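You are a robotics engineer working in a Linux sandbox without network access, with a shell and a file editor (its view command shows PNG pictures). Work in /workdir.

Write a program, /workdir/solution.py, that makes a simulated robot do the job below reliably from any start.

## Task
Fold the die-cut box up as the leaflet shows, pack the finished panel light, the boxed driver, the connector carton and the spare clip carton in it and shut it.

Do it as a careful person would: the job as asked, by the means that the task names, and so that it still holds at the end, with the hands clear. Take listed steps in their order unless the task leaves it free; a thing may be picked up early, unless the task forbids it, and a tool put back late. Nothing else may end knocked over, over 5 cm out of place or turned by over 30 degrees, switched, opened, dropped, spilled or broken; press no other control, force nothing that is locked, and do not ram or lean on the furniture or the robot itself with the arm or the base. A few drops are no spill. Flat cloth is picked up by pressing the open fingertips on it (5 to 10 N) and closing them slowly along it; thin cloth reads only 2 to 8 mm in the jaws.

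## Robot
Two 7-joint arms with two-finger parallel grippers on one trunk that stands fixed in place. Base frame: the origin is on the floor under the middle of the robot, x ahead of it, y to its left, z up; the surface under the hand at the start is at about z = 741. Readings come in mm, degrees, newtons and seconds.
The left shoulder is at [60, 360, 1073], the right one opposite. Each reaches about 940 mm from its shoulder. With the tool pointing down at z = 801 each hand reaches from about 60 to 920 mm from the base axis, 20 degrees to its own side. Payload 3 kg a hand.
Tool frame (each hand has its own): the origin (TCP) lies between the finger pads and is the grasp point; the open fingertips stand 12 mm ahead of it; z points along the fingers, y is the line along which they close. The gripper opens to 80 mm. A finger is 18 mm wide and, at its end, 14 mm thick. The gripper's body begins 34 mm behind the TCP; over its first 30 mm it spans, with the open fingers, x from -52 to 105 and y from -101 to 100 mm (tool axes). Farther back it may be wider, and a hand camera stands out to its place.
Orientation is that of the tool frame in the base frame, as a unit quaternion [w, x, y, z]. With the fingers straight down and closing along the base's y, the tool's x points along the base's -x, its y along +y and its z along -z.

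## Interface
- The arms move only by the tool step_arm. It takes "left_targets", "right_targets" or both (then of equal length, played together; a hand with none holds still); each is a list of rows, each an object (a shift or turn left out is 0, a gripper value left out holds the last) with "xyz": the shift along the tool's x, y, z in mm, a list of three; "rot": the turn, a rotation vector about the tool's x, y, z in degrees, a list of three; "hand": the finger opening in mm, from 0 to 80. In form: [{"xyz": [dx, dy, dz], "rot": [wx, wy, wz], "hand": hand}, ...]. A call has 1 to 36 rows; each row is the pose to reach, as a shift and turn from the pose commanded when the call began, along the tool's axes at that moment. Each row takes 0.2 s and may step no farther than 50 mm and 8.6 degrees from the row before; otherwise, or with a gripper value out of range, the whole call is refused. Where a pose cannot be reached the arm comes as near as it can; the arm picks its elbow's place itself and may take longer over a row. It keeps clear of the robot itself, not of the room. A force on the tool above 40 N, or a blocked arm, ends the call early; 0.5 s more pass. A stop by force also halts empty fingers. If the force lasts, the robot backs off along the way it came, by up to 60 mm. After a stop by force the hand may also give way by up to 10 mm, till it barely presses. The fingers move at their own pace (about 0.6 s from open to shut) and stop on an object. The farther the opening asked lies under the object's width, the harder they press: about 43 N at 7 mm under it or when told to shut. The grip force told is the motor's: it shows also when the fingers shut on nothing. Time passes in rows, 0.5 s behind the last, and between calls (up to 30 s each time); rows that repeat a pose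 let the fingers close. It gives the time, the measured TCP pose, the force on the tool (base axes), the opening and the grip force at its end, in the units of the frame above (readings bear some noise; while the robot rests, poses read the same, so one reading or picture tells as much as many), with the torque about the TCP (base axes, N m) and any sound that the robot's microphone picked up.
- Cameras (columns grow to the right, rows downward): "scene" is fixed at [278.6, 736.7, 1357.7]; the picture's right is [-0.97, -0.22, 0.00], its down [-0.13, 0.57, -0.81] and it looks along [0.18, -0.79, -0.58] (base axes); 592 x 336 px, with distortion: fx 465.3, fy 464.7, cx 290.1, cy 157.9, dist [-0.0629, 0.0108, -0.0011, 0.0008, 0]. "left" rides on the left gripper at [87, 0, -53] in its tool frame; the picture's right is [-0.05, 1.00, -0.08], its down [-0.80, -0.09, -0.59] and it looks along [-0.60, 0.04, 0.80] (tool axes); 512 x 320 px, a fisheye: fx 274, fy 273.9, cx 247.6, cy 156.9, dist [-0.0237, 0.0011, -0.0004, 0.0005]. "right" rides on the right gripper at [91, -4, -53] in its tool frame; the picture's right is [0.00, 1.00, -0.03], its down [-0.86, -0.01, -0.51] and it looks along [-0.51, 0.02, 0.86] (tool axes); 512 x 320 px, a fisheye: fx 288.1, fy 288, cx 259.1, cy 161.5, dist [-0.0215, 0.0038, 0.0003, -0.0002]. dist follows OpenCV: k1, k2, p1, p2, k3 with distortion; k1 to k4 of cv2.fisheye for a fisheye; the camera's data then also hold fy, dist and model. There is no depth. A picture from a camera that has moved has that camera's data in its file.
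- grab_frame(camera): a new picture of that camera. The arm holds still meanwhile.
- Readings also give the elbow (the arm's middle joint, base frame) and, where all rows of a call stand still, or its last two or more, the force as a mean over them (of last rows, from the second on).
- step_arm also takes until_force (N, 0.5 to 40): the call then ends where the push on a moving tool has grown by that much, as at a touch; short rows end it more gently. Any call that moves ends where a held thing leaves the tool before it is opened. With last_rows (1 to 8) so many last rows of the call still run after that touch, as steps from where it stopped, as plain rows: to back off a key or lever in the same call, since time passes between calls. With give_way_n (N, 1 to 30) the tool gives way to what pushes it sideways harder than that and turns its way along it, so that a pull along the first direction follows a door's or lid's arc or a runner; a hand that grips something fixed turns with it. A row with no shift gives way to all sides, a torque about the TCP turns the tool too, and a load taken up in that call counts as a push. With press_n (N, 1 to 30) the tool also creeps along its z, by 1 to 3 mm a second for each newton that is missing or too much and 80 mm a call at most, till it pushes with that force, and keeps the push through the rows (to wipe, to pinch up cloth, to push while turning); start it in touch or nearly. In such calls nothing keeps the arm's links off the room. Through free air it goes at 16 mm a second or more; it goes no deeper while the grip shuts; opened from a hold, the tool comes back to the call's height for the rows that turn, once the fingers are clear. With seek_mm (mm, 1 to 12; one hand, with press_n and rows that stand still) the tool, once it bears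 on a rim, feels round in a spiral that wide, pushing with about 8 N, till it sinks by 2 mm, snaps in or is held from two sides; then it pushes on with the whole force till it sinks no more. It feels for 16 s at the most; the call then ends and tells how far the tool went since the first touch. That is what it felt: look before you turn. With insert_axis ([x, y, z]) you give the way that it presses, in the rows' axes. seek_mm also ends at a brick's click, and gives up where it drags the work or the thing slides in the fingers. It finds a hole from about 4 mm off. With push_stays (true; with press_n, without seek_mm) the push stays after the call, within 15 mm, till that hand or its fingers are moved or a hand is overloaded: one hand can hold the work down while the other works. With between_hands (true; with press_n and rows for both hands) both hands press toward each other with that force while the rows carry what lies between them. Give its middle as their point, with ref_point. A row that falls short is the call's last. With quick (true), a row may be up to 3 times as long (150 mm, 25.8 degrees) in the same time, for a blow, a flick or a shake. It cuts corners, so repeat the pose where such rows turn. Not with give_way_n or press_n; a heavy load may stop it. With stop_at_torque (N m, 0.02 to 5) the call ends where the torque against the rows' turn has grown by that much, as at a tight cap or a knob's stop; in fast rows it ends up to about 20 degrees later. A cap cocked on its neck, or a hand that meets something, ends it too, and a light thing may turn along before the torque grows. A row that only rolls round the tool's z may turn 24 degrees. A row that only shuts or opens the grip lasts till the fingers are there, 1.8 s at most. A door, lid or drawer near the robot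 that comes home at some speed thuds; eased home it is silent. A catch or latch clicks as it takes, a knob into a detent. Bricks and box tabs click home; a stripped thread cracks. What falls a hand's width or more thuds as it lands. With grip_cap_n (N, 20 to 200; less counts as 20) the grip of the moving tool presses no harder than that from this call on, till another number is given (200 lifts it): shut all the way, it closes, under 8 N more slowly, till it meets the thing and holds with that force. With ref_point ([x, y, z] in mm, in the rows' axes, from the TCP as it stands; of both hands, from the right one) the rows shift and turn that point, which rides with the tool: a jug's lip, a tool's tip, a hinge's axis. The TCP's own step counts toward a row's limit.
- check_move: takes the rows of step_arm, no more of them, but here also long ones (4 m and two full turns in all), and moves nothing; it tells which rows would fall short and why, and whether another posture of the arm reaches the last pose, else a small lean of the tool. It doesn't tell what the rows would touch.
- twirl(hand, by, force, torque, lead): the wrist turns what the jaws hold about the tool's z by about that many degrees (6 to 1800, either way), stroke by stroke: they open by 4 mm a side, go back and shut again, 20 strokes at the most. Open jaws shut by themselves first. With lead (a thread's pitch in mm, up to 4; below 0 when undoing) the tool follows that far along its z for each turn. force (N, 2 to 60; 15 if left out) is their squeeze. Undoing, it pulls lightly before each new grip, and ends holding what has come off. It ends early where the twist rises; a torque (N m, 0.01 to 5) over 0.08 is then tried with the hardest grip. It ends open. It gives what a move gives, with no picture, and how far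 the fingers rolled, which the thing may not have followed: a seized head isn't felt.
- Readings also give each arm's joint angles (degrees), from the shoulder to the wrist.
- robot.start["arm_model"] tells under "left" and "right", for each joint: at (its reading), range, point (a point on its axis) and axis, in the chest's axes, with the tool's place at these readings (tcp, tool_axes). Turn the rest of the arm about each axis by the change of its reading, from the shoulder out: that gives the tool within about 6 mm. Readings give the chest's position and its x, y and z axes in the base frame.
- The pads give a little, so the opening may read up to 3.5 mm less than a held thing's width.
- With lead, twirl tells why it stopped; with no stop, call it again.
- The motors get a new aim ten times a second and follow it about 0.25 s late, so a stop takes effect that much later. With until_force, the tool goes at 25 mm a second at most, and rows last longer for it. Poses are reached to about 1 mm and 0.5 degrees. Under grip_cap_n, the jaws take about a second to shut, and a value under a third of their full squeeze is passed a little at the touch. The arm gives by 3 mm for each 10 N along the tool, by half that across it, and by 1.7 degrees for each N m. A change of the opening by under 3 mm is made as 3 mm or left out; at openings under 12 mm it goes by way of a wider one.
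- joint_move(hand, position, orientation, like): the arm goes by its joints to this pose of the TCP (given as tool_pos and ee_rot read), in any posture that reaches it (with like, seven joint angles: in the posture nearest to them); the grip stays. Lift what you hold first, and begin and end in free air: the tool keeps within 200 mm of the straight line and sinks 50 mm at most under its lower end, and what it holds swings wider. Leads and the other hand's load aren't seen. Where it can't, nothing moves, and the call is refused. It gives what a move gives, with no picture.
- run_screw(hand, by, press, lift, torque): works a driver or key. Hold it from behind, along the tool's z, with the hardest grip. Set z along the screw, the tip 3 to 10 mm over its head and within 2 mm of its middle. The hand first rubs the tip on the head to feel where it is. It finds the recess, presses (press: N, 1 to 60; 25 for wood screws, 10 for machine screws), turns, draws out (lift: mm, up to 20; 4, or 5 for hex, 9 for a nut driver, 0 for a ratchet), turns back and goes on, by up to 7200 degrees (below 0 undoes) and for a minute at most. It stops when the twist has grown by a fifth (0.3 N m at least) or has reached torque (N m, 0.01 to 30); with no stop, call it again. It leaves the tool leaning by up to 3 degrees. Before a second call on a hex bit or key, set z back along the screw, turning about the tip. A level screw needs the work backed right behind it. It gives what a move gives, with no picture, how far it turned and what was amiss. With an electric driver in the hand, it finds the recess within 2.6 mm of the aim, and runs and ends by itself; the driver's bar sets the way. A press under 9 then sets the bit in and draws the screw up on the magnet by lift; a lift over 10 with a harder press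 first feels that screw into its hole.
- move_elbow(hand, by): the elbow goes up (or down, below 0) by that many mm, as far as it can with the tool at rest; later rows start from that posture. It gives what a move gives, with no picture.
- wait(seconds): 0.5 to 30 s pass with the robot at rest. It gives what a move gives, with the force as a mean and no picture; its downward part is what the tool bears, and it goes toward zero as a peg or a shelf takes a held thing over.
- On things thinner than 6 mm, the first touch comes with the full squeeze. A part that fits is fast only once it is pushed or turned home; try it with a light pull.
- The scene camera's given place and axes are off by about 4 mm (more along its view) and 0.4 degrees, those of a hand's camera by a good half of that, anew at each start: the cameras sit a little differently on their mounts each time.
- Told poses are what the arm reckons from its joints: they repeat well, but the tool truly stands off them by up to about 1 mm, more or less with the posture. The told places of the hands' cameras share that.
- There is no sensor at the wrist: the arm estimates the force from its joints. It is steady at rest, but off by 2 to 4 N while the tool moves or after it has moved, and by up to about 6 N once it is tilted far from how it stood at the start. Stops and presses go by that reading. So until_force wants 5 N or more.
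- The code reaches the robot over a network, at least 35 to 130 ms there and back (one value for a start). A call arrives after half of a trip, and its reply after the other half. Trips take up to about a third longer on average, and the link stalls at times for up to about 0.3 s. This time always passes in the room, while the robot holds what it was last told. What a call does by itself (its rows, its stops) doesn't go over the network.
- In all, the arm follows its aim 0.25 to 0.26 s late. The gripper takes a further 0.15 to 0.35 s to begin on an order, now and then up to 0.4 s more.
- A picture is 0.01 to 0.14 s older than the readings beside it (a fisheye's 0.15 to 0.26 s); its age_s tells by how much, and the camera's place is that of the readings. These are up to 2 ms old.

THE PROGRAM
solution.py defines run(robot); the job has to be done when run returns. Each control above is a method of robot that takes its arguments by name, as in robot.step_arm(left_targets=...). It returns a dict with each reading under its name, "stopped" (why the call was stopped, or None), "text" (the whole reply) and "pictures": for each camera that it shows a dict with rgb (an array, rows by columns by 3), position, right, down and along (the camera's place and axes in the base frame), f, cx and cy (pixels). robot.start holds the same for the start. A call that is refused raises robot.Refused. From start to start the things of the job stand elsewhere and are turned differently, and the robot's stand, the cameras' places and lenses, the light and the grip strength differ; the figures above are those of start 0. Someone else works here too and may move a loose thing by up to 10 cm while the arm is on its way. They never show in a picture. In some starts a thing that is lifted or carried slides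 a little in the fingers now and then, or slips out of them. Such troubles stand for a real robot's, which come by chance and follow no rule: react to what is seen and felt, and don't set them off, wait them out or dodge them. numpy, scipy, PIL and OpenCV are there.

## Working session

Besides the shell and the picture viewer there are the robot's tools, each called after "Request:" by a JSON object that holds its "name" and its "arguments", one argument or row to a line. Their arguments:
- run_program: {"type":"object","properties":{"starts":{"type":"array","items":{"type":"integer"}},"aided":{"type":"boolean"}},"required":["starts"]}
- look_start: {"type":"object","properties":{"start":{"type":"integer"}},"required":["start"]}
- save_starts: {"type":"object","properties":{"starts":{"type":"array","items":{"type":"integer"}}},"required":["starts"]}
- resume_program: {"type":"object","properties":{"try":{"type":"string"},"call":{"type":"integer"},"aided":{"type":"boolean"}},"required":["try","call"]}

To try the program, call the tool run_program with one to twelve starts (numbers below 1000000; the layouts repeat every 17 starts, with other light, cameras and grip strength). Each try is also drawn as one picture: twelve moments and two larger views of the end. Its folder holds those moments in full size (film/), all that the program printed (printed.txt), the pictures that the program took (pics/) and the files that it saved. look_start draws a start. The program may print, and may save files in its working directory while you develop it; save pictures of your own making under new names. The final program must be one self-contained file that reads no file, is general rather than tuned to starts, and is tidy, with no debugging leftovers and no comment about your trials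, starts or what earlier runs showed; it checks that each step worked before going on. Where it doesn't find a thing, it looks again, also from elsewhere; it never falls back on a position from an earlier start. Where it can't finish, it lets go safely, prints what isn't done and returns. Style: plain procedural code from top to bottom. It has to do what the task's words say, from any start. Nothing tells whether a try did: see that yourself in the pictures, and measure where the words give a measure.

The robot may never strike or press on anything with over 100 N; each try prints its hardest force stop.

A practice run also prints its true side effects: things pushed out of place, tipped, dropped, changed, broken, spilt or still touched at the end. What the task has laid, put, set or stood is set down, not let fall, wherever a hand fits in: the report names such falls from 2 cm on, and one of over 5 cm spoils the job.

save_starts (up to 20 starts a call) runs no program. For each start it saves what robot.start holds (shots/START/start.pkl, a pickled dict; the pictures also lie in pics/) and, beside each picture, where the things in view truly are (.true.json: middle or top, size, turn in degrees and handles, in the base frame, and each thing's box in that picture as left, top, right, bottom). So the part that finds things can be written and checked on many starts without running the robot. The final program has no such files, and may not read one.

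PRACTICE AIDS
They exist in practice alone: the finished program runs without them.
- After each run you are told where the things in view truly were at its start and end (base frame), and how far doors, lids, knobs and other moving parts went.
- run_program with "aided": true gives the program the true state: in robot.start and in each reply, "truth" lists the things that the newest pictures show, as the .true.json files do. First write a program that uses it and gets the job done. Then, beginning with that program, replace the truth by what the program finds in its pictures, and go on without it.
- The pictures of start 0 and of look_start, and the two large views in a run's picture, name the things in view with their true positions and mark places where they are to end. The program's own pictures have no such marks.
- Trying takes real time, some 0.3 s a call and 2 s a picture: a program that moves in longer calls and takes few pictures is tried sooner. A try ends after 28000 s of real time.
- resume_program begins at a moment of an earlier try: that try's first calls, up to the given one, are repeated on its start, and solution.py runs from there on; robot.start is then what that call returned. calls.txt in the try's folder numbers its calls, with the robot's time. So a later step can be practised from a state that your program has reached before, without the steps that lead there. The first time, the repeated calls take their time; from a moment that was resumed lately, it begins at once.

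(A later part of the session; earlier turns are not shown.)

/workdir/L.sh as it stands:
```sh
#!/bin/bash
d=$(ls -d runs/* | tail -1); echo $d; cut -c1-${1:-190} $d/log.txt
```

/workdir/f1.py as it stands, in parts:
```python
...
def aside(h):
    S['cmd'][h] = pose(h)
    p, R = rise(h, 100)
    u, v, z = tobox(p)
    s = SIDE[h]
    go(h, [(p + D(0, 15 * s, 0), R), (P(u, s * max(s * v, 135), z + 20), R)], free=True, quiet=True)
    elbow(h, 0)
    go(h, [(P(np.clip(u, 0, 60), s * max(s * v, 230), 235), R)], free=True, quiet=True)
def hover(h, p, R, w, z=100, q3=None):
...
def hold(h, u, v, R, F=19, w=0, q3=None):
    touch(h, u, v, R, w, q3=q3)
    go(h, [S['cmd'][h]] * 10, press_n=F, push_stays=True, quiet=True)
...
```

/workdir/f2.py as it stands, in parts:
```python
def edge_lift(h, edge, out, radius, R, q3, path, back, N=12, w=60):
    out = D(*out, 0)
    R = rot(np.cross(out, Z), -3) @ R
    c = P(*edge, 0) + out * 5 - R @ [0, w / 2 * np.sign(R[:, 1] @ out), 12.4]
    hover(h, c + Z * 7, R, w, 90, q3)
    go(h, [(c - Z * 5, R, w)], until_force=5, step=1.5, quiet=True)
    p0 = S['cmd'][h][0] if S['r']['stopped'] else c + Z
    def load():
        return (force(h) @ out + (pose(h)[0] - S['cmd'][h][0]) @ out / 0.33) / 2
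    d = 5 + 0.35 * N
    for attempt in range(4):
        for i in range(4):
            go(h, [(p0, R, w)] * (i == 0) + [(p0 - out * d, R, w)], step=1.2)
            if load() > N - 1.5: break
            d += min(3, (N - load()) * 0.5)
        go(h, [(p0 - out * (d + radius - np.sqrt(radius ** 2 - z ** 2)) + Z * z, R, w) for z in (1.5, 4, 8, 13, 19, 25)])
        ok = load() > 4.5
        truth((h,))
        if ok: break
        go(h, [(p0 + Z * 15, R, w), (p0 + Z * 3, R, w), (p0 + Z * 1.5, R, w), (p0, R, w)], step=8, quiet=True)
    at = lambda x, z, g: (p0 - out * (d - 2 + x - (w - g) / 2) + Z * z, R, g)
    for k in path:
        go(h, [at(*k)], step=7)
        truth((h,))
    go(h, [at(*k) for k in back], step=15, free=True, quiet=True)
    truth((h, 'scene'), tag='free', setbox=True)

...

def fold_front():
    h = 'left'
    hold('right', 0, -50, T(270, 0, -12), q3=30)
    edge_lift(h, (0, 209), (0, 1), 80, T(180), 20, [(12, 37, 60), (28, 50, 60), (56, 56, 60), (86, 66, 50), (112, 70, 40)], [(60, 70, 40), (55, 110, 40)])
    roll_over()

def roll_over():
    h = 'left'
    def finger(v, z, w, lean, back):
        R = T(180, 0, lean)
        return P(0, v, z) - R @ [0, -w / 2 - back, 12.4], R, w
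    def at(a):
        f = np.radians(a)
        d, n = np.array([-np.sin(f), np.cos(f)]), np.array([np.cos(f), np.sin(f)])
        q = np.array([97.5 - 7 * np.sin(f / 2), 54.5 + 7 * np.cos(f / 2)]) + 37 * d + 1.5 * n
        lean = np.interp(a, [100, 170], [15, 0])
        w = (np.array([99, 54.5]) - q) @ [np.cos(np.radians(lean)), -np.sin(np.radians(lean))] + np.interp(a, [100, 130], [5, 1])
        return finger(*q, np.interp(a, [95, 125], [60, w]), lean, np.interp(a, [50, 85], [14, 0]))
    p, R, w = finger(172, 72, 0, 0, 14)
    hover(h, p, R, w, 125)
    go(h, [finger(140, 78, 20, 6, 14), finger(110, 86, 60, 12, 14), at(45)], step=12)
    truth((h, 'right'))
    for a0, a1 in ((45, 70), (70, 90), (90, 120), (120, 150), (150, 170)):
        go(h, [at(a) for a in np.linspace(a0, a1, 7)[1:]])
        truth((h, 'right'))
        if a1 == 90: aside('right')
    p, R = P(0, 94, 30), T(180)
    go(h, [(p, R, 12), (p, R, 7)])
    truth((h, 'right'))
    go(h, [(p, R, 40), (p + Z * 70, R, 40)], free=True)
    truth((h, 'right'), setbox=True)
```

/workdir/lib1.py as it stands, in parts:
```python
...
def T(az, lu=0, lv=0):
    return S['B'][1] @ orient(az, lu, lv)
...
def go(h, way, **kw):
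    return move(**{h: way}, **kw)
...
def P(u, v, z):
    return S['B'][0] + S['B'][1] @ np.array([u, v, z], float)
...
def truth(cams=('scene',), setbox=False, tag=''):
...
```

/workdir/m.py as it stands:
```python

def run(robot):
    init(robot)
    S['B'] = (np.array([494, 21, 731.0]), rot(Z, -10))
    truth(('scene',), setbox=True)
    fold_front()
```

View /workdir/start0/pics/000_scene.png

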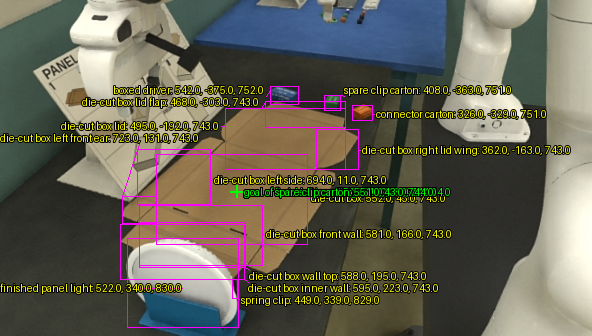

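```bash
cd /workdir && cut -c1-150 runs/032_start12/log.txt | head -40; tail -22 runs/031_start12/log.txt | cut -c1-150
```

```text
#1 TRUTH  lBaEa=89 lFrEa=91 lSi=74 rBaEa=90 rFrEa=90 rSi=74 [([494.0, 21.0, 733.0], 170.0, 0)]
#2 288s l [3.8, 177.6, 15.1] e [-0.1, -0.0, 0.1] 0.1 F [2, 8, 0] w 61.7 4 q 3 31 12 134 -14 14 17 
#3 TRUTH  lBaEa=89 lFrEa=91 lSi=74 rBaEa=90 rFrEa=90 rSi=74 [([494.0, 21.0, 733.0], 170.0, 0)]
[0.2, 0.2, -0.0]
#4 289s l [3.9, 177.2, 15.0] e [-0.0, 1.6, 0.0] 0.3 F [1, 11, 0] w 62.4 5 q 3 31 12 134 -14 14 17 
#5 TRUTH  lBaEa=89 lFrEa=91 lSi=74 rBaEa=90 rFrEa=90 rSi=74 [([494.0, 21.0, 733.0], 170.0, 0)]
[0.1, 0.2, -0.0]
#6 290s l [4.0, 177.3, 15.8] e [0.1, 1.7, -0.2] 0.3 F [1, 12, 0] w 62.4 5 q 3 31 12 134 -14 14 17 
#7 TRUTH  lBaEa=89 lFrEa=91 lSi=74 rBaEa=90 rFrEa=90 rSi=74 [([494.0, 21.0, 733.0], 170.0, 0)]
[0.6, 0.2, -0.0]
#8 291s l [4.0, 177.1, 16.7] e [0.1, 1.5, -0.3] 0.2 F [2, 11, -1] w 62.4 5 q 3 31 12 134 -14 15 17 
#9 TRUTH  lBaEa=89 lFrEa=91 lSi=74 rBaEa=90 rFrEa=90 rSi=74 [([494.0, 21.0, 733.0], 170.0, 0)]
[1.1, 0.2, -0.0]
#10 292s l [4.2, 177.3, 17.5] e [0.2, 1.7, -0.5] 0.2 F [2, 11, -1] w 62.4 5 q 3 31 12 134 -14 15 17 
#11 TRUTH  lBaEa=89 lFrEa=91 lSi=74 rBaEa=90 rFrEa=90 rSi=74 [([494.0, 21.0, 733.0], 170.0, 0)]
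[1.5, 0.2, 0.0]
#12 292s l [3.9, 177.2, 19.5] e [-0.0, 1.6, -0.5] 0.2 F [2, 11, -1] w 62.4 5 q 3 30 12 134 -14 15 17 
#13 TRUTH  FrWa=2 lBaEa=89 lFrEa=91 lSi=74 rBaEa=90 rFrEa=90 rSi=74 [([494.0, 21.0, 733.0], 170.0, 0)]
[2.2, 0.5, 0.2]
#14 294s l [4.0, 176.9, 22.1] e [0.1, 2.3, -0.9] 0.3 F [1, 11, -1] w 62.4 6 q 3 30 12 135 -14 15 17 
#15 TRUTH  FrWa=3 lBaEa=89 lFrEa=91 lSi=74 rBaEa=90 rFrEa=90 rSi=74 [([494.0, 20.0, 733.0], 170.0, 0)]
[2.8, 1.5, 1.1]
#16 296s l [4.0, 176.2, 26.6] e [0.0, 2.6, -0.4] 0.3 F [1, 12, -1] w 62.4 6 q 3 29 12 135 -13 16 17 
#17 TRUTH  FrWa=4 InWa=3 WaTo=3 lBaEa=89 lFrEa=91 lSi=74 rBaEa=90 rFrEa=90 rSi=74 [([494.0, 20.0, 733.0], 170.0, 0)]
[3.5, 3.2, 2.9]
#182 311s l [-0.5, 148.2, 89.9] e [-0.5, -0.0, 0.2] 0.3 F [1, 0, -1] w 60.4 0 q 3 20 17 137 -7 23 15 
#183 TRUTH  lBaEa=89 lFrEa=91 lSi=74 rBaEa=90 rFrEa=90 rSi=74 [([494.0, 21.0, 733.0], 170.0, 0)]
#185 318s l [-0.2, 84.6, 113.7] e [-0.1, -0.2, -0.9] 0.1 F [0, 1, -1] w 24.4 0 q 7 18 20 134 -8 27 23 
#186 TRUTH  lBaEa=89 lFrEa=91 lSi=74 rBaEa=90 rFrEa=90 rSi=74 [([495.0, 21.0, 733.0], 170.0, 0)]
#189 TRUTH free lBaEa=89 lFrEa=91 lSi=74 rBaEa=90 rFrEa=90 rSi=74 [([495.0, 21.0, 733.0], 170.0, 0)]
#191 324s l [-0.1, 139.6, 101.0] e [-0.1, 0.7, 0.4] 0.3 F [0, -1, -1] w 47.9 0 q -12 20 32 138 9 22 -1 
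#193 TRUTH  lBaEa=89 lFrEa=91 lSi=74 rBaEa=90 rFrEa=90 rSi=74 [([495.0, 21.0, 733.0], 170.0, 0)]
#194 326s l [0.4, 109.7, 89.9] e [0.4, 0.1, -0.4] 0.4 F [-1, 0, 0] w 47.9 0 q -8 23 31 137 8 20 3 
#196 TRUTH  lBaEa=89 lFrEa=91 lSi=74 rBaEa=90 rFrEa=90 rSi=74 [([495.0, 21.0, 733.0], 170.0, 0)]
#197 328s l [-0.3, 81.8, 67.2] e [-0.3, -0.2, 0.5] 0.3 F [0, -1, 0] w 47.9 0 q -2 27 28 135 6 17 7 
#199 TRUTH  lBaEa=89 lFrEa=91 lSi=74 rBaEa=90 rFrEa=90 rSi=74 [([495.0, 21.0, 733.0], 170.0, 0)]
elbow right 42.2 19.4
#203 335s l [0.6, 80.2, 49.6] e [0.6, -0.1, 0.3] 0.1 F [0, -1, 0] w 38.9 0 q 5 28 21 134 1 16 13 
#205 TRUTH  lBaEa=89 lFrEa=91 lSi=74 rBaEa=90 rFrEa=90 rSi=74 [([494.0, 21.0, 733.0], 170.0, 0)]
#206 337s l [0.2, 85.4, 36.6] e [0.2, 0.2, 0.2] 0.2 F [0, -1, -1] w 25.7 0 q 15 29 12 132 -5 17 20 
#208 TRUTH  lBaEa=89 lFrEa=91 lSi=74 rBaEa=90 rFrEa=90 rSi=74 [([494.0, 21.0, 733.0], 170.0, 0)]
#209 339s l [0.6, 90.8, 31.7] e [0.6, -0.5, 0.4] 0.3 F [-1, -1, -1] w 18.8 0 q 21 29 6 131 -9 18 25 
#211 TRUTH  lBaEa=89 lFrEa=91 lSi=74 rBaEa=90 rFrEa=90 rSi=74 [([494.0, 21.0, 733.0], 170.0, 0)]
#212 340s l [0.3, 94.5, 30.3] e [0.3, 0.5, 0.3] 0.3 F [0, -2, -1] w 7.9 0 q 20 29 6 132 -9 18 25 
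#214 TRUTH  lBaEa=89 lFrEa=91 lSi=74 rBaEa=90 rFrEa=90 rSi=74 [([494.0, 21.0, 733.0], 170.0, 0)]
#215 342s l [0.1, 94.5, 100.3] e [0.1, 0.5, 0.3] 0.3 F [0, 0, -1] w 39.9 0 q 18 19 9 134 -6 26 22 
#217 TRUTH  lBaEa=89 lFrEa=91 lSi=74 rBaEa=90 rFrEa=90 rSi=74 [([494.0, 21.0, 733.0], 170.0, 0)]
```

```bash
cd /workdir && python - <<'E'
s=open('f2.py').read()
s=s.replace("edge_lift(h, (0, 209), (0, 1), 80, T(180), 20, [(12, 37, 60), (28, 50, 60), (56, 56, 60), (86, 66, 50), (112, 70, 40)], [(60, 70, 40), (55, 110, 40)])",
"edge_lift(h, (0, 209), (0, 1), 90, T(180), 20, [(10, 40, 60), (16, 54, 60), (32, 76, 60), (55, 92, 50), (82, 100, 36), (112, 101, 24)], [(55, 92, 24), (20, 76, 24), (15, 120, 24)])")
open('f2.py','w').write(s)
E
cat lib1.py f1.py f2.py m.py > solution.py
```

```text
(no output)
```

Request:
{"name": "resume_program", "arguments": {
  "try": "runs/031_start12",
  "call": 159,
  "aided": true
}}

```text
start 12: the program ran to its end; ended at 322 s after 57 calls; force stops 0; side effects: none; picture: runs/034_start12/film.png
truly, at the start (base frame, mm): die-cut box middle [546.0, 13.0, 733.0], turned 170.0 degrees; finished panel light middle [522.0, 382.0, 820.0], turned 4.0 degrees; die-cut box inside top [545.0, 11.0, 734.0], turned 170.0 degrees; boxed driver middle [453.0, -428.0, 742.0], turned -17.0 degrees; connector carton middle [631.0, -510.0, 741.0], turned -179.0 degrees; spare clip carton middle [709.0, -329.0, 741.0], turned -95.0 degrees; die-cut box right side middle [402.0, 37.0, 733.0], turned to 0.0 degrees (shut 90.0, open 0.0); die-cut box right front ear middle [423.0, 159.0, 733.0], turned to 0.0 degrees (shut 90.0, open 0.0); die-cut box front wall middle [567.0, 135.0, 733.0], turned to -0.0 degrees (shut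 90.0, open 0.0); die-cut box wall top middle [572.0, 165.0, 733.0], turned to -0.0 degrees (shut 90.0, open 0.0); die-cut box inner wall middle [577.0, 194.0, 733.0], turned to -0.0 degrees (shut 90.0, open 0.0); die-cut box right back ear middle [381.0, -85.0, 733.0], turned to 0.0 degrees (shut 90.0, open 0.0); die-cut box back wall middle [525.0, -110.0, 733.0], turned to -0.0 degrees (shut 90.0, open 0.0); die-cut box lid middle [505.0, -227.0, 733.0], turned to 0.0 degrees (shut 90.0, open 0.0); die-cut box lid flap middle [486.0, -340.0, 733.0], turned to 0.0 degrees (shut 90.0, open 0.0); spring clip middle [450.0, 371.0, 819.0], turned to -0.0 degrees (shut 0.0, open 140.0)
truly, at the end (base frame, mm): die-cut box middle [494.0, 21.0, 733.0], turned 170.0 degrees; finished panel light middle [522.0, 382.0, 820.0], turned 4.0 degrees; die-cut box inside top [494.0, 19.0, 734.0], turned 170.0 degrees; boxed driver middle [453.0, -428.0, 742.0], turned -17.0 degrees; connector carton middle [631.0, -510.0, 741.0], turned -179.0 degrees; spare clip carton middle [709.0, -329.0, 741.0], turned -95.0 degrees; die-cut box front wall middle [517.0, 143.0, 733.0], turned to 0.6 degrees (shut 90.0, open 0.0); die-cut box wall top middle [522.0, 172.0, 733.0], turned to -0.3 degrees (shut 90.0, open 0.0); die-cut box left front ear middle [608.0, 95.0, 766.0], turned to 90.6 degrees (shut 90.0, open 0.0); die-cut box right front ear middle [414.0, 131.0, 766.0], turned to 90.4 degrees (shut 90.0, open 0.0); die-cut box inner wall middle [527.0, 201.0, 733.0], turned to -0.2 degrees (shut 90.0, open 0.0); die-cut box left side middle [619.0, -2.0, 758.0], turned to 74.0 degrees (shut 90.0, open 0.0); die-cut box right side middle [370.0, 44.0, 758.0], turned to 74.2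 degrees (shut 90.0, open 0.0); die-cut box right back ear middle [380.0, -54.0, 766.0], turned to 90.3 degrees (shut 90.0, open 0.0); die-cut box left back ear middle [574.0, -90.0, 766.0], turned to 88.9 degrees (shut 90.0, open 0.0); die-cut box lid middle [450.0, -219.0, 733.0], turned to -0.0 degrees (shut 90.0, open 0.0)
truly, parts that move: die-cut box right side turns from 90 (shut) to 0 (open) degrees: 0 at the start, 0 to 74.2 on the way, 74.2 at the end; die-cut box right front ear turns from 90 (shut) to 0 (open) degrees: 0 at the start, 0 to 90.4 on the way, 90.4 at the end; die-cut box front wall turns from 90 (shut) to 0 (open) degrees: -0 at the start, -0 to 6.8 on the way, 0.6 at the end; die-cut box wall top turns from 90 (shut) to 0 (open) degrees: -0 at the start, -0.3 to 7.1 on the way, -0.3 at the end; die-cut box inner wall turns from 90 (shut) to 0 (open) degrees: -0 at the start, -0.2 to 6.5 on the way, -0.2 at the end; die-cut box right back ear turns from 90 (shut) to 0 (open) degrees: 0 at the start, 0 to 90.4 on the way, 90.3 at the end; die-cut box back wall turns from 90 (shut) to 0 (open) degrees: -0 at the start, -0 to -0 on the way, 0 at the end; die-cut box lid turns from 90 (shut) to 0 (open) degrees: 0 at the start, 0 to 0 on the way, -0 at the end
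```

```bash
cd /workdir && ./L.sh 170
```

```text
runs/034_start12
#1 TRUTH  lBaEa=89 lFrEa=91 rBaEa=90 [([493.0, 20.0, 733.0], 169.0, 0)]
elbow right -2.8 29.5
elbow left -3.3 19.7
#11 288s l [0.3, 178.7, 14.9] e [0.6, 3.2, 0.3] 0.4 F [0, 7, -1] w 61.7 4 q 3 31 12 134 -14 14 17 
#12 289s l [0.4, 178.3, 14.8] e [0.6, 4.6, 0.2] 0.5 F [0, 10, -1] w 62.0 5 q 4 31 12 134 -14 14 17 
#13 291s l [0.3, 174.7, 40.2] e [0.5, 4.5, 0.6] 0.6 F [1, 8, 1] w 62.0 5 q 2 27 14 136 -13 17 17 
#14 TRUTH  FrWa=7 InWa=6 WaTo=7 lBaEa=89 lFrEa=91 lSi=74 rBaEa=90 rFrEa=90 rSi=74 [([494.0, 20.0, 733.0], 170.0, 0)]
#15 292s l [-0.5, 165.0, 54.1] e [-0.2, -0.7, -0.5] 0.2 F [-1, -2, 0] w 60.4 0 q 2 25 15 136 -12 19 17 
#16 TRUTH  lBaEa=89 lFrEa=91 lSi=74 rBaEa=90 rFrEa=90 rSi=74 [([494.0, 20.0, 733.0], 170.0, 0)]
#17 294s l [-0.3, 159.8, 68.8] e [-0.0, 0.1, 0.2] 0.2 F [0, 0, -2] w 60.4 0 q 1 23 17 137 -10 20 16 
#18 TRUTH  lBaEa=89 lFrEa=91 lSi=74 rBaEa=90 rFrEa=90 rSi=74 [([494.0, 20.0, 733.0], 170.0, 0)]
#19 295s l [-0.2, 143.9, 90.3] e [0.1, 0.2, -0.3] 0.2 F [-1, 0, -1] w 60.4 0 q 2 20 18 137 -9 23 17 
#20 TRUTH  lBaEa=89 lFrEa=91 lSi=74 rBaEa=90 rFrEa=90 rSi=74 [([494.0, 20.0, 733.0], 170.0, 0)]
#21 296s l [-0.2, 125.9, 106.5] e [0.0, 0.2, -0.1] 0.2 F [-1, 0, -2] w 50.2 0 q 3 18 20 136 -7 25 18 
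#22 TRUTH  lBaEa=89 lFrEa=91 lSi=74 rBaEa=90 rFrEa=90 rSi=74 [([494.0, 20.0, 733.0], 170.0, 0)]
#23 298s l [-0.5, 106.3, 114.6] e [-0.2, 0.6, 0.0] 0.3 F [0, 1, 0] w 36.3 0 q 5 17 20 135 -7 27 20 
#24 TRUTH  lBaEa=89 lFrEa=91 lSi=74 rBaEa=90 rFrEa=90 rSi=74 [([494.0, 21.0, 733.0], 170.0, 0)]
#25 299s l [-0.7, 82.4, 115.4] e [-0.5, 0.7, -0.2] 0.1 F [1, 1, 0] w 24.4 0 q 7 18 21 134 -7 27 23 
#26 TRUTH  lBaEa=89 lFrEa=91 lSi=74 rBaEa=90 rFrEa=90 rSi=74 [([494.0, 21.0, 733.0], 170.0, 0)]
#29 TRUTH free lBaEa=89 lFrEa=91 lSi=74 rBaEa=90 rFrEa=90 rSi=74 [([495.0, 21.0, 733.0], 170.0, 0)]
#31 305s l [0.3, 115.6, 89.4] e [0.3, 0.2, 0.6] 0.4 F [0, 0, -1] w 60.1 0 q -9 23 32 137 7 19 3 
#33 TRUTH  lBaEa=89 lFrEa=91 lSi=74 rBaEa=90 rFrEa=90 rSi=74 [([495.0, 21.0, 733.0], 170.0, 0)]
#34 307s l [0.6, 97.4, 77.3] e [0.6, 0.2, 0.3] 0.4 F [0, -1, 0] w 60.1 0 q -6 25 30 136 5 17 6 
#36 TRUTH  lBaEa=89 lFrEa=91 lSi=74 rBaEa=90 rFrEa=90 rSi=74 [([495.0, 21.0, 733.0], 170.0, 0)]
#37 309s l [1.1, 88.0, 65.6] e [1.1, 0.3, 0.4] 0.4 F [0, -1, 1] w 60.1 0 q -4 27 29 135 4 16 7 
#39 TRUTH  lBaEa=89 lFrEa=91 lSi=74 rBaEa=90 rFrEa=90 rSi=74 [([495.0, 21.0, 733.0], 170.0, 0)]
elbow right 41.1 19.0
#43 315s l [1.2, 82.6, 49.5] e [1.2, 0.6, 0.5] 0.3 F [1, -1, 0] w 43.2 0 q 5 29 21 134 0 15 13 
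#45 TRUTH  lBaEa=89 lFrEa=91 lSi=74 rBaEa=90 rFrEa=90 rSi=74 [([494.0, 21.0, 733.0], 170.0, 0)]
#46 317s l [1.3, 85.0, 36.5] e [1.3, -0.2, 0.1] 0.3 F [0, 0, 0] w 27.1 0 q 15 29 11 132 -6 17 21 
#48 TRUTH  lBaEa=89 lFrEa=91 lSi=74 rBaEa=90 rFrEa=90 rSi=74 [([494.0, 21.0, 733.0], 170.0, 0)]
#49 319s l [1.5, 92.3, 31.8] e [1.5, 1.0, 0.5] 0.3 F [0, 0, -1] w 17.2 0 q 20 29 6 131 -10 18 26 
#51 TRUTH  lBaEa=89 lFrEa=91 lSi=74 rBaEa=90 rFrEa=90 rSi=74 [([494.0, 21.0, 733.0], 170.0, 0)]
#52 320s l [1.5, 94.3, 30.3] e [1.5, 0.3, 0.3] 0.3 F [0, 0, -1] w 6.3 0 q 20 29 6 131 -10 18 26 
#54 TRUTH  lBaEa=89 lFrEa=91 lSi=74 rBaEa=90 rFrEa=90 rSi=74 [([494.0, 21.0, 733.0], 170.0, 0)]
#55 322s l [0.4, 94.6, 99.9] e [0.4, 0.6, -0.1] 0.3 F [1, -2, -1] w 40.3 0 q 18 19 9 134 -7 26 23 
#57 TRUTH  lBaEa=89 lFrEa=91 lSi=74 rBaEa=90 rFrEa=90 rSi=74 [([494.0, 21.0, 733.0], 170.0, 0)]
```

```bash
cd /workdir
python - <<'E'
s=open('f2.py').read()
i=s.index("def fold_front")
s=s[:i]+'''def fold_front():
    h = 'left'
    hold('right', 0, -50, T(270, 0, -12), q3=30)
    edge_lift(h, (0, 209), (0, 1), 80, T(180), 20, [(12, 35, 60), (26, 47, 60), (42, 51, 56), (57, 49, 50)], [])
    at = lambda a, w: (P(0, 97.5 + 55 * np.cos(np.radians(a)), 45 + 53 * np.sin(np.radians(a))), T(180), w)
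    go(h, [(P(0, 140, 45), T(180), 36), at(0, 12), at(0, 0), at(0, 0), at(0, 0)], step=6)
    truth((h,))
    go(h, [at(a, 0) for a in np.linspace(0, 91, 14)])
    truth((h, 'right'))
    go(h, [at(a, 0) for a in np.linspace(90, 50, 6)] + [at(50, 40)] * 3 + [(at(50, 40)[0] + Z * 45, T(180))], free=True)
    truth((h, 'right'), setbox=True)
    roll_over()

def roll_over():
    h = 'left'
    def finger(v, z, w, lean):
        R = T(180, 0, lean)
        return P(0, v, z) - R @ [0, -w / 2, 12.4], R, w
    def at(a):
        f = np.radians(a)
        d, n = np.array([-np.sin(f), np.cos(f)]), np.array([np.cos(f), np.sin(f)])
        q = np.array([97.5 - 7 * np.sin(f / 2), 54.5 + 7 * np.cos(f / 2)]) + 37 * d + 1.5 * n
        lean = np.interp(a, [85, 150], [20, 0])
        return finger(*q, (99 - q[0]) / np.cos(np.radians(lean)), lean)
    p, R, w = finger(190, 72, 20, 5)
    hover(h, p, R, w, 125)
    go(h, [finger(149, 77, 40, 10), finger(119, 82, 55, 14), finger(93, 80, 55, 18)], step=12)
    truth((h, 'right'))
    go(h, [finger(64, 71, 50, 22), at(85)], step=8)
    truth((h, 'right'))
    aside('right')
    for a0, a1 in ((85, 120), (120, 140), (140, 155), (155, 170)):
        go(h, [at(a) for a in np.linspace(a0, a1, 7)[1:]])
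        truth((h, 'right'))
    p, R = P(0, 94, 30), T(180)
    go(h, [(p, R, 12), (p, R, 7), (p, R, 7)])
    truth((h, 'right'))
    go(h, [(p, R, 40), (p + Z * 70, R, 40)], free=True)
    truth((h, 'right'), setbox=True)
'''
s=s.replace("""    go(h, [at(*k) for k in back], step=15, free=True, quiet=True)
    truth((h, 'scene'), tag='free', setbox=True)""","""    if back:
        go(h, [at(*k) for k in back], step=15, free=True, quiet=True)
        truth((h, 'scene'), tag='free', setbox=True)""")
open('f2.py','w').write(s)
E
cat lib1.py f1.py f2.py m.py > solution.py
```

```text
(no output)
```

Request:
{"name": "resume_program", "arguments": {
  "try": "runs/031_start12",
  "call": 159,
  "aided": true
}}

```text
start 12: the program ran to its end; ended at 326 s after 58 calls; force stops 1, the hardest at 53 N; side effects: none; picture: runs/035_start12/film.png
truly, at the start (base frame, mm): die-cut box middle [546.0, 13.0, 733.0], turned 170.0 degrees; finished panel light middle [522.0, 382.0, 820.0], turned 4.0 degrees; die-cut box inside top [545.0, 11.0, 734.0], turned 170.0 degrees; boxed driver middle [453.0, -428.0, 742.0], turned -17.0 degrees; connector carton middle [631.0, -510.0, 741.0], turned -179.0 degrees; spare clip carton middle [709.0, -329.0, 741.0], turned -95.0 degrees; die-cut box right side middle [402.0, 37.0, 733.0], turned to 0.0 degrees (shut 90.0, open 0.0); die-cut box right front ear middle [423.0, 159.0, 733.0], turned to 0.0 degrees (shut 90.0, open 0.0); die-cut box front wall middle [567.0, 135.0, 733.0], turned to -0.0 degrees (shut 90.0, open 0.0); die-cut box wall top middle [572.0, 165.0, 733.0], turned to -0.0 degrees (shut 90.0, open 0.0); die-cut box inner wall middle [577.0, 194.0, 733.0], turned to -0.0 degrees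 (shut 90.0, open 0.0); die-cut box right back ear middle [381.0, -85.0, 733.0], turned to 0.0 degrees (shut 90.0, open 0.0); die-cut box back wall middle [525.0, -110.0, 733.0], turned to -0.0 degrees (shut 90.0, open 0.0); die-cut box lid middle [505.0, -227.0, 733.0], turned to 0.0 degrees (shut 90.0, open 0.0); die-cut box lid flap middle [486.0, -340.0, 733.0], turned to 0.0 degrees (shut 90.0, open 0.0); spring clip middle [450.0, 371.0, 819.0], turned to -0.0 degrees (shut 0.0, open 140.0)
truly, at the end (base frame, mm): die-cut box middle [494.0, 21.0, 733.0], turned 170.0 degrees; finished panel light middle [522.0, 382.0, 820.0], turned 4.0 degrees; die-cut box inside top [494.0, 19.0, 734.0], turned 170.0 degrees; boxed driver middle [453.0, -428.0, 742.0], turned -17.0 degrees; connector carton middle [631.0, -510.0, 741.0], turned -179.0 degrees; spare clip carton middle [709.0, -329.0, 741.0], turned -95.0 degrees; die-cut box front wall middle [517.0, 143.0, 733.0], turned to 0.0 degrees (shut 90.0, open 0.0); die-cut box inner wall middle [526.0, 194.0, 754.0], turned to 7.4 degrees (shut 90.0, open 0.0); die-cut box wall top middle [522.0, 172.0, 735.0], turned to 34.1 degrees (shut 90.0, open 0.0); die-cut box right front ear middle [414.0, 131.0, 766.0], turned to 90.4 degrees (shut 90.0, open 0.0); die-cut box left front ear middle [608.0, 95.0, 766.0], turned to 90.6 degrees (shut 90.0, open 0.0); die-cut box right side middle [369.0, 44.0, 758.0], turned to 74.2 degrees (shut 90.0, open 0.0); die-cut box left side middle [619.0, -2.0, 758.0], turned to 74.0 degrees (shut 90.0, open 0.0); die-cut box right back ear middle [380.0, -54.0, 766.0], turned to 90.3 degrees (shut 90.0, open 0.0); die-cut box left back ear middle [574.0, -90.0, 766.0], turned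 to 88.9 degrees (shut 90.0, open 0.0); die-cut box lid middle [450.0, -219.0, 733.0], turned to -0.0 degrees (shut 90.0, open 0.0)
truly, parts that move: die-cut box right side turns from 90 (shut) to 0 (open) degrees: 0 at the start, 0 to 74.2 on the way, 74.2 at the end; die-cut box right front ear turns from 90 (shut) to 0 (open) degrees: 0 at the start, 0 to 90.4 on the way, 90.4 at the end; die-cut box front wall turns from 90 (shut) to 0 (open) degrees: -0 at the start, -0.1 to 7.1 on the way, 0 at the end; die-cut box wall top turns from 90 (shut) to 0 (open) degrees: -0 at the start, -0 to 71.3 on the way, 34.1 at the end; die-cut box inner wall turns from 90 (shut) to 0 (open) degrees: -0 at the start, -0 to 23.3 on the way, 7.4 at the end; die-cut box right back ear turns from 90 (shut) to 0 (open) degrees: 0 at the start, 0 to 90.4 on the way, 90.3 at the end; die-cut box back wall turns from 90 (shut) to 0 (open) degrees: -0 at the start, -0 to -0 on the way, -0 at the end; die-cut box lid turns from 90 (shut) to 0 (open) degrees: 0 at the start, 0 to 0 on the way, -0 at the end
```

```bash
cd /workdir && ./L.sh 170
```

```text
runs/035_start12
#1 TRUTH  lBaEa=89 lFrEa=91 rBaEa=90 [([493.0, 20.0, 733.0], 169.0, 0)]
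elbow right -2.9 29.3
elbow left -3.3 19.3
#11 288s l [0.8, 178.6, 14.6] e [0.9, 3.4, -0.2] 0.4 F [2, 7, -1] w 61.7 4 q 3 31 12 134 -14 14 17 
#12 289s l [0.8, 178.2, 14.9] e [0.9, 4.6, 0.1] 0.5 F [1, 10, -1] w 62.0 5 q 4 31 12 134 -14 14 17 
#13 291s l [0.7, 174.4, 40.3] e [0.8, 4.8, 0.5] 0.6 F [1, 9, 0] w 62.0 5 q 2 27 14 136 -12 17 17 
#14 TRUTH  FrWa=6 InWa=7 WaTo=8 lBaEa=89 lFrEa=91 lSi=74 rBaEa=90 rFrEa=90 rSi=74 [([495.0, 20.0, 733.0], 170.0, 0)]
#15 292s l [1.1, 169.4, 50.5] e [1.2, 5.8, 0.7] 0.8 F [0, 12, 3] w 62.7 6 q 3 25 14 136 -12 18 17 
#16 TRUTH  FrWa=7 InWa=12 WaTo=13 lBaEa=89 lFrEa=91 lSi=74 rBaEa=90 rFrEa=90 rSi=74 [([495.0, 20.0, 733.0], 170.0, 0)]
#17 293s l [1.0, 152.5, 63.2] e [1.1, 2.8, 1.4] 0.7 F [0, 7, 3] w 61.7 4 q 4 24 15 136 -11 20 18 
#18 TRUTH  InWa=20 WaTo=38 lBaEa=89 lFrEa=91 lSi=74 rBaEa=90 rFrEa=90 rSi=74 [([495.0, 20.0, 733.0], 170.0, 0)]
#19 294s l [1.3, 138.1, 70.0] e [1.4, 2.4, 4.2] 0.9 F [-1, 6, 9] w 56.8 3 q 5 23 16 135 -11 21 20 
#20 TRUTH  InWa=21 WaTo=56 lBaEa=89 lFrEa=91 lSi=74 rBaEa=90 rFrEa=90 rSi=74 [([495.0, 20.0, 733.0], 170.0, 0)]
#21 295s l [1.6, 124.6, 71.3] e [1.7, 0.9, 7.5] 1.2 F [-4, 3, 18] w 50.2 1 q 7 23 15 135 -11 22 22 
#22 TRUTH  InWa=23 WaTo=71 lBaEa=89 lFrEa=91 lSi=74 rBaEa=90 rFrEa=90 rSi=74 [([495.0, 20.0, 733.0], 170.0, 0)]
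#23 296s l [2.4, 133.2, 67.7] e [2.4, -19.3, 22.7] 0.7 F [-1, 0, -2] w 36.0 0 q 9 23 13 134 -14 23 24 STOP in row 4 (left hand): the force on the tool passed its limit at
#24 TRUTH  InWa=7 WaTo=34 lBaEa=89 lFrEa=91 lSi=74 rBaEa=90 rFrEa=90 rSi=74 [([495.0, 20.0, 733.0], 170.0, 0)]
#25 300s l [-0.5, 96.3, 100.1] e [-0.5, -0.3, 2.1] 0.5 F [0, 0, -1] w 0.0 20 q 10 19 16 134 -11 26 25 
#27 TRUTH  InWa=7 WaTo=34 lBaEa=89 lFrEa=91 lSi=74 rBaEa=90 rFrEa=90 rSi=74 [([494.0, 20.0, 733.0], 170.0, 0)]
#28 303s l [-0.1, 132.7, 132.2] e [-0.1, -0.1, 1.6] 0.6 F [0, 0, -1] w 39.9 0 q 5 13 17 137 -7 29 18 
#30 TRUTH  InWa=7 WaTo=34 lBaEa=89 lFrEa=91 lSi=74 rBaEa=90 rFrEa=90 rSi=74 [([494.0, 20.0, 733.0], 170.0, 0)]
#32 308s l [0.1, 122.9, 83.6] e [0.1, -0.1, 0.3] 0.3 F [1, 1, -1] w 55.1 0 q -10 24 32 137 16 18 -5 
#34 TRUTH  InWa=7 WaTo=34 lBaEa=89 lFrEa=91 lSi=74 rBaEa=90 rFrEa=90 rSi=74 [([494.0, 21.0, 733.0], 170.0, 0)]
#35 310s l [0.2, 81.9, 67.8] e [0.2, 0.1, -0.4] 0.2 F [0, 0, 0] w 45.9 0 q -6 28 32 135 17 15 -3 
#37 TRUTH  InWa=7 WaTo=34 lBaEa=89 lFrEa=91 lSi=74 rBaEa=90 rFrEa=90 rSi=74 [([494.0, 21.0, 733.0], 170.0, 0)]
elbow right 42.0 19.5
#41 316s l [0.0, 81.0, 49.6] e [0.0, 0.2, -0.2] 0.2 F [0, 0, 1] w 40.9 0 q 12 27 15 134 5 16 11 
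#43 TRUTH  InWa=7 WaTo=34 lBaEa=89 lFrEa=91 lSi=74 rBaEa=90 rFrEa=90 rSi=74 [([494.0, 21.0, 733.0], 170.0, 0)]
#44 318s l [0.4, 83.2, 41.0] e [0.4, 0.1, -0.0] 0.1 F [0, 0, 0] w 32.0 0 q 21 28 7 132 -1 18 19 
#46 TRUTH  InWa=7 WaTo=34 lBaEa=89 lFrEa=91 lSi=74 rBaEa=90 rFrEa=90 rSi=74 [([494.0, 21.0, 733.0], 170.0, 0)]
#47 320s l [-0.3, 86.0, 35.2] e [-0.3, -0.3, -0.3] 0.4 F [0, -1, 0] w 25.1 0 q 26 29 2 132 -4 18 23 
#49 TRUTH  InWa=7 WaTo=34 lBaEa=89 lFrEa=91 lSi=74 rBaEa=90 rFrEa=90 rSi=74 [([494.0, 21.0, 733.0], 170.0, 0)]
#50 322s l [-0.3, 91.3, 30.5] e [-0.3, 0.5, -0.8] 0.3 F [1, -2, 0] w 18.2 0 q 25 29 2 132 -4 18 22 
#52 TRUTH  InWa=7 WaTo=34 lBaEa=89 lFrEa=91 lSi=74 rBaEa=90 rFrEa=90 rSi=74 [([494.0, 21.0, 733.0], 170.0, 0)]
#53 324s l [-0.0, 93.9, 29.4] e [-0.0, -0.1, -0.6] 0.3 F [0, -2, 0] w 5.9 0 q 25 29 2 132 -5 18 22 
#55 TRUTH  InWa=7 WaTo=34 lBaEa=89 lFrEa=91 lSi=74 rBaEa=90 rFrEa=90 rSi=74 [([494.0, 21.0, 733.0], 170.0, 0)]
#56 326s l [-0.5, 94.0, 99.6] e [-0.5, 0.0, -0.4] 0.3 F [-1, -1, 0] w 39.9 0 q 24 19 4 134 -3 26 21 
#58 TRUTH  InWa=7 WaTo=34 lBaEa=89 lFrEa=91 lSi=74 rBaEa=90 rFrEa=90 rSi=74 [([494.0, 21.0, 733.0], 170.0, 0)]
```

```bash
cd /workdir && python - <<'E'
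s=open('f2.py').read()
s=s.replace("[(12, 35, 60), (26, 47, 60), (42, 51, 56), (57, 49, 50)], [])","[(12, 35, 60), (26, 47, 60), (42, 54, 60), (57, 56, 60)], [(30, 49, 60), (10, 34, 60), (-5, 34, 60)])")
s=s.replace("go(h, [(P(0, 140, 45), T(180), 36), at(0, 12), at(0, 0), at(0, 0), at(0, 0)], step=6)",
"go(h, [(P(0, 176, 48), T(180), 76), (P(0, 176, 36), T(180), 76), (P(0, 160, 36), T(180), 76), at(0, 60), at(0, 36), at(0, 12), at(0, 0), at(0, 0), at(0, 0)], step=6)")
open('f2.py','w').write(s)
E
cat lib1.py f1.py f2.py m.py > solution.py
```

```text
(no output)
```

Request:
{"name": "resume_program", "arguments": {
  "try": "runs/031_start12",
  "call": 159,
  "aided": true
}}

```text
start 12: the program ran to its end; ended at 333 s after 61 calls; force stops 1, the hardest at 44 N; side effects: none; picture: runs/036_start12/film.png
truly, at the start (base frame, mm): die-cut box middle [546.0, 13.0, 733.0], turned 170.0 degrees; finished panel light middle [522.0, 382.0, 820.0], turned 4.0 degrees; die-cut box inside top [545.0, 11.0, 734.0], turned 170.0 degrees; boxed driver middle [453.0, -428.0, 742.0], turned -17.0 degrees; connector carton middle [631.0, -510.0, 741.0], turned -179.0 degrees; spare clip carton middle [709.0, -329.0, 741.0], turned -95.0 degrees; die-cut box right side middle [402.0, 37.0, 733.0], turned to 0.0 degrees (shut 90.0, open 0.0); die-cut box right front ear middle [423.0, 159.0, 733.0], turned to 0.0 degrees (shut 90.0, open 0.0); die-cut box front wall middle [567.0, 135.0, 733.0], turned to -0.0 degrees (shut 90.0, open 0.0); die-cut box wall top middle [572.0, 165.0, 733.0], turned to -0.0 degrees (shut 90.0, open 0.0); die-cut box inner wall middle [577.0, 194.0, 733.0], turned to -0.0 degrees (shut 90.0, open 0.0);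 die-cut box right back ear middle [381.0, -85.0, 733.0], turned to 0.0 degrees (shut 90.0, open 0.0); die-cut box back wall middle [525.0, -110.0, 733.0], turned to -0.0 degrees (shut 90.0, open 0.0); die-cut box lid middle [505.0, -227.0, 733.0], turned to 0.0 degrees (shut 90.0, open 0.0); die-cut box lid flap middle [486.0, -340.0, 733.0], turned to 0.0 degrees (shut 90.0, open 0.0); spring clip middle [450.0, 371.0, 819.0], turned to -0.0 degrees (shut 0.0, open 140.0)
truly, at the end (base frame, mm): die-cut box middle [478.0, -81.0, 733.0], turned 170.0 degrees; finished panel light middle [522.0, 382.0, 820.0], turned 4.0 degrees; die-cut box inside top [477.0, -83.0, 734.0], turned 170.0 degrees; boxed driver middle [447.0, -480.0, 742.0], turned -10.0 degrees; connector carton middle [631.0, -510.0, 741.0], turned -179.0 degrees; spare clip carton middle [709.0, -329.0, 741.0], turned -95.0 degrees; die-cut box inner wall middle [503.0, 68.0, 788.0], turned to 1.9 degrees (shut 90.0, open 0.0); die-cut box wall top middle [502.0, 63.0, 759.0], turned to 54.4 degrees (shut 90.0, open 0.0); die-cut box front wall middle [498.0, 39.0, 744.0], turned to 24.9 degrees (shut 90.0, open 0.0); die-cut box left front ear middle [590.0, -5.0, 766.0], turned to 90.7 degrees (shut 90.0, open 0.0); die-cut box right front ear middle [397.0, 28.0, 766.0], turned to 90.4 degrees (shut 90.0, open 0.0); die-cut box right back ear middle [365.0, -158.0, 766.0], turned to 89.7 degrees (shut 90.0, open 0.0); die-cut box left back ear middle [559.0, -191.0, 766.0], turned to 88.2 degrees (shut 90.0, open 0.0); die-cut box back wall middle [457.0, -204.0, 733.0], turned to -0.1 degrees (shut 90.0, open 0.0); die-cut box left side middle [602.0, -102.0, 759.0], turned to 74.5 degrees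 (shut 90.0, open 0.0); die-cut box right side middle [353.0, -60.0, 759.0], turned to 75.3 degrees (shut 90.0, open 0.0)
truly, parts that move: die-cut box right side turns from 90 (shut) to 0 (open) degrees: 0 at the start, 0 to 78.1 on the way, 75.3 at the end; die-cut box right front ear turns from 90 (shut) to 0 (open) degrees: 0 at the start, 0 to 98.3 on the way, 90.4 at the end; die-cut box front wall turns from 90 (shut) to 0 (open) degrees: -0 at the start, -0 to 85.7 on the way, 24.9 at the end; die-cut box wall top turns from 90 (shut) to 0 (open) degrees: -0 at the start, -0 to 102.8 on the way, 54.4 at the end; die-cut box inner wall turns from 90 (shut) to 0 (open) degrees: -0 at the start, -6.2 to 18.4 on the way, 1.9 at the end; die-cut box right back ear turns from 90 (shut) to 0 (open) degrees: 0 at the start, 0 to 90.4 on the way, 89.7 at the end; die-cut box back wall turns from 90 (shut) to 0 (open) degrees: -0 at the start, -0.1 to 1.6 on the way, -0.1 at the end; die-cut box lid turns from 90 (shut) to 0 (open) degrees: 0 at the start, 0 to 0 on the way, 0 at the end
```

```bash
cd /workdir && ./L.sh 170 | tail -n +8
```

```text
#14 TRUTH  FrWa=6 InWa=7 WaTo=8 lBaEa=89 lFrEa=91 lSi=74 rBaEa=90 rFrEa=90 rSi=74 [([494.0, 20.0, 733.0], 170.0, 0)]
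#15 293s l [0.7, 169.3, 50.3] e [0.6, 5.9, 0.6] 0.8 F [0, 11, 2] w 62.4 6 q 2 25 14 136 -12 18 17 
#16 TRUTH  FrWa=7 InWa=12 WaTo=12 lBaEa=89 lFrEa=91 lSi=74 rBaEa=90 rFrEa=90 rSi=74 [([494.0, 20.0, 733.0], 170.0, 0)]
#17 294s l [0.7, 152.7, 63.2] e [0.6, 3.2, 1.5] 0.7 F [-1, 7, 3] w 61.7 4 q 3 24 15 136 -11 20 18 
#18 TRUTH  InWa=18 WaTo=40 lBaEa=89 lFrEa=91 lSi=74 rBaEa=90 rFrEa=90 rSi=74 [([494.0, 20.0, 733.0], 170.0, 0)]
#19 295s l [0.8, 136.0, 70.5] e [0.7, 2.6, 1.8] 0.6 F [0, 5, 4] w 61.1 2 q 5 23 16 136 -11 21 20 
#20 TRUTH  InWa=18 WaTo=58 lBaEa=89 lFrEa=91 lSi=74 rBaEa=90 rFrEa=90 rSi=74 [([494.0, 20.0, 733.0], 170.0, 0)]
#21 296s l [0.1, 118.7, 70.8] e [-0.0, 0.2, 0.1] 0.2 F [-1, 0, -1] w 60.4 0 q 6 23 17 135 -11 21 21 
#22 TRUTH  InWa=4 WaTo=26 lBaEa=89 lFrEa=91 lSi=74 rBaEa=90 rFrEa=90 rSi=74 [([494.0, 20.0, 733.0], 170.0, 0)]
#25 TRUTH free InWa=4 WaTo=26 lBaEa=89 lFrEa=91 lSi=74 rBaEa=90 rFrEa=90 rSi=74 [([494.0, 20.0, 733.0], 170.0, 0)]
#26 302s l [0.1, 152.1, 45.1] e [0.1, -0.4, 0.1] 0.5 F [2, -1, 0] w 2.6 27 q 8 26 11 135 -15 19 22 
#27 TRUTH  FrWa=8 InWa=18 WaTo=63 lBaEa=89 lFrEa=91 lSi=74 rBaEa=90 rFrEa=90 rSi=74 [([495.0, 19.0, 733.0], 170.0, 0)]
#28 306s l [-0.7, 98.2, 96.7] e [-0.7, 1.6, -1.3] 0.8 F [-1, 4, -4] w 3.0 27 q 12 20 15 134 -12 27 27 
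#30 TRUTH  BaWa=2 FrWa=86 InWa=-6 WaTo=11 lBaEa=89 lFrEa=91 lSi=74 rBaEa=90 rFrEa=90 rSi=74 [([495.0, 20.0, 736.0], 170.0, 2)]
#31 308s l [0.1, 132.5, 84.4] e [0.1, -0.3, -46.2] 0.3 F [0, -1, 2] w 39.9 0 q 8 20 14 136 -11 24 22 STOP in row 7 (right hand): the force on the tool passed its limit at
#33 TRUTH  FrWa=42 InWa=2 WaTo=31 lBaEa=89 lFrEa=91 lSi=74 rBaEa=90 rFrEa=90 rSi=74 [([495.0, 19.0, 733.0], 170.0, 0)]
#35 313s l [-0.3, 122.0, 83.5] e [-0.3, -1.0, 0.2] 0.2 F [0, -1, 0] w 54.5 0 q -9 24 31 137 16 19 -5 
#37 TRUTH  FrWa=56 InWa=3 WaTo=34 lBaEa=88 lFrEa=90 lSi=74 rBaEa=90 rFrEa=90 rSi=74 [([487.0, -28.0, 733.0], 170.0, 0)]
#38 315s l [-0.5, 81.6, 70.7] e [-0.5, -0.2, 2.5] 0.5 F [1, 2, 5] w 45.5 0 q -6 28 33 135 18 16 -4 
#40 TRUTH  FrWa=64 InWa=6 WaTo=53 lBaEa=88 lFrEa=90 lSi=74 rBaEa=90 rFrEa=90 rSi=74 [([483.0, -46.0, 733.0], 170.0, 0)]
elbow right 42.0 19.1
#44 323s l [-0.2, 82.1, 56.3] e [-0.2, 1.3, 6.5] 0.9 F [-5, 6, 17] w 39.9 0 q 10 27 17 134 6 17 9 
#46 TRUTH  FrWa=45 InWa=7 WaTo=103 lBaEa=88 lFrEa=99 lSi=77 rBaEa=90 rFrEa=98 rSi=78 [([483.0, -46.0, 733.0], 170.0, 0)]
#47 325s l [-1.3, 82.2, 41.9] e [-1.3, -0.9, 0.9] 0.2 F [-2, 0, 2] w 33.0 0 q 21 28 7 132 -1 18 19 
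#49 TRUTH  FrWa=22 InWa=4 WaTo=75 lBaEa=88 lFrEa=91 lSi=74 rBaEa=90 rFrEa=90 rSi=75 [([478.0, -78.0, 733.0], 170.0, 0)]
#50 327s l [-0.9, 86.1, 36.8] e [-0.9, -0.3, 1.3] 0.4 F [-1, 1, 4] w 25.1 0 q 25 28 3 131 -4 19 22 
#52 TRUTH  FrWa=13 InWa=5 WaTo=82 lBaEa=88 lFrEa=91 lSi=74 rBaEa=90 rFrEa=90 rSi=75 [([478.0, -79.0, 733.0], 170.0, 0)]
#53 329s l [-0.8, 90.0, 32.4] e [-0.8, -0.8, 1.1] 0.4 F [0, 0, 3] w 16.2 0 q 25 29 3 131 -4 18 22 
#55 TRUTH  FrWa=8 InWa=5 WaTo=84 lBaEa=88 lFrEa=91 lSi=74 rBaEa=90 rFrEa=90 rSi=75 [([478.0, -79.0, 733.0], 170.0, 0)]
#56 331s l [-0.6, 93.7, 31.1] e [-0.6, -0.3, 1.1] 0.4 F [1, 0, 2] w 6.3 0 q 24 29 3 132 -4 18 21 
#58 TRUTH  FrWa=7 InWa=5 WaTo=82 lBaEa=88 lFrEa=91 lSi=74 rBaEa=90 rFrEa=90 rSi=75 [([478.0, -79.0, 733.0], 170.0, 0)]
#59 333s l [-0.3, 94.1, 100.0] e [-0.3, 0.1, 0.0] 0.3 F [1, -1, 0] w 40.3 0 q 24 19 4 134 -3 27 21 
#61 TRUTH  FrWa=25 InWa=2 WaTo=54 lBaEa=88 lFrEa=91 lSi=74 rBaEa=90 rFrEa=90 rSi=75 [([478.0, -81.0, 733.0], 170.0, 0)]
```

```bash
cd /workdir && python - <<'E'
s=open('f2.py').read()
s=s.replace("(42, 54, 60), (57, 56, 60)]","(42, 53, 60), (52, 53, 60)]")
s=s.replace("(P(0, 176, 36), T(180), 76), (P(0, 160, 36), T(180), 76)","(P(0, 176, 26), T(180), 76), (P(0, 160, 30), T(180), 76)")
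s=s.replace("45 + 53 * np.sin","45 + 47 * np.sin")
open('f2.py','w').write(s)
E
cat lib1.py f1.py f2.py m.py > solution.py
```

```text
(no output)
```

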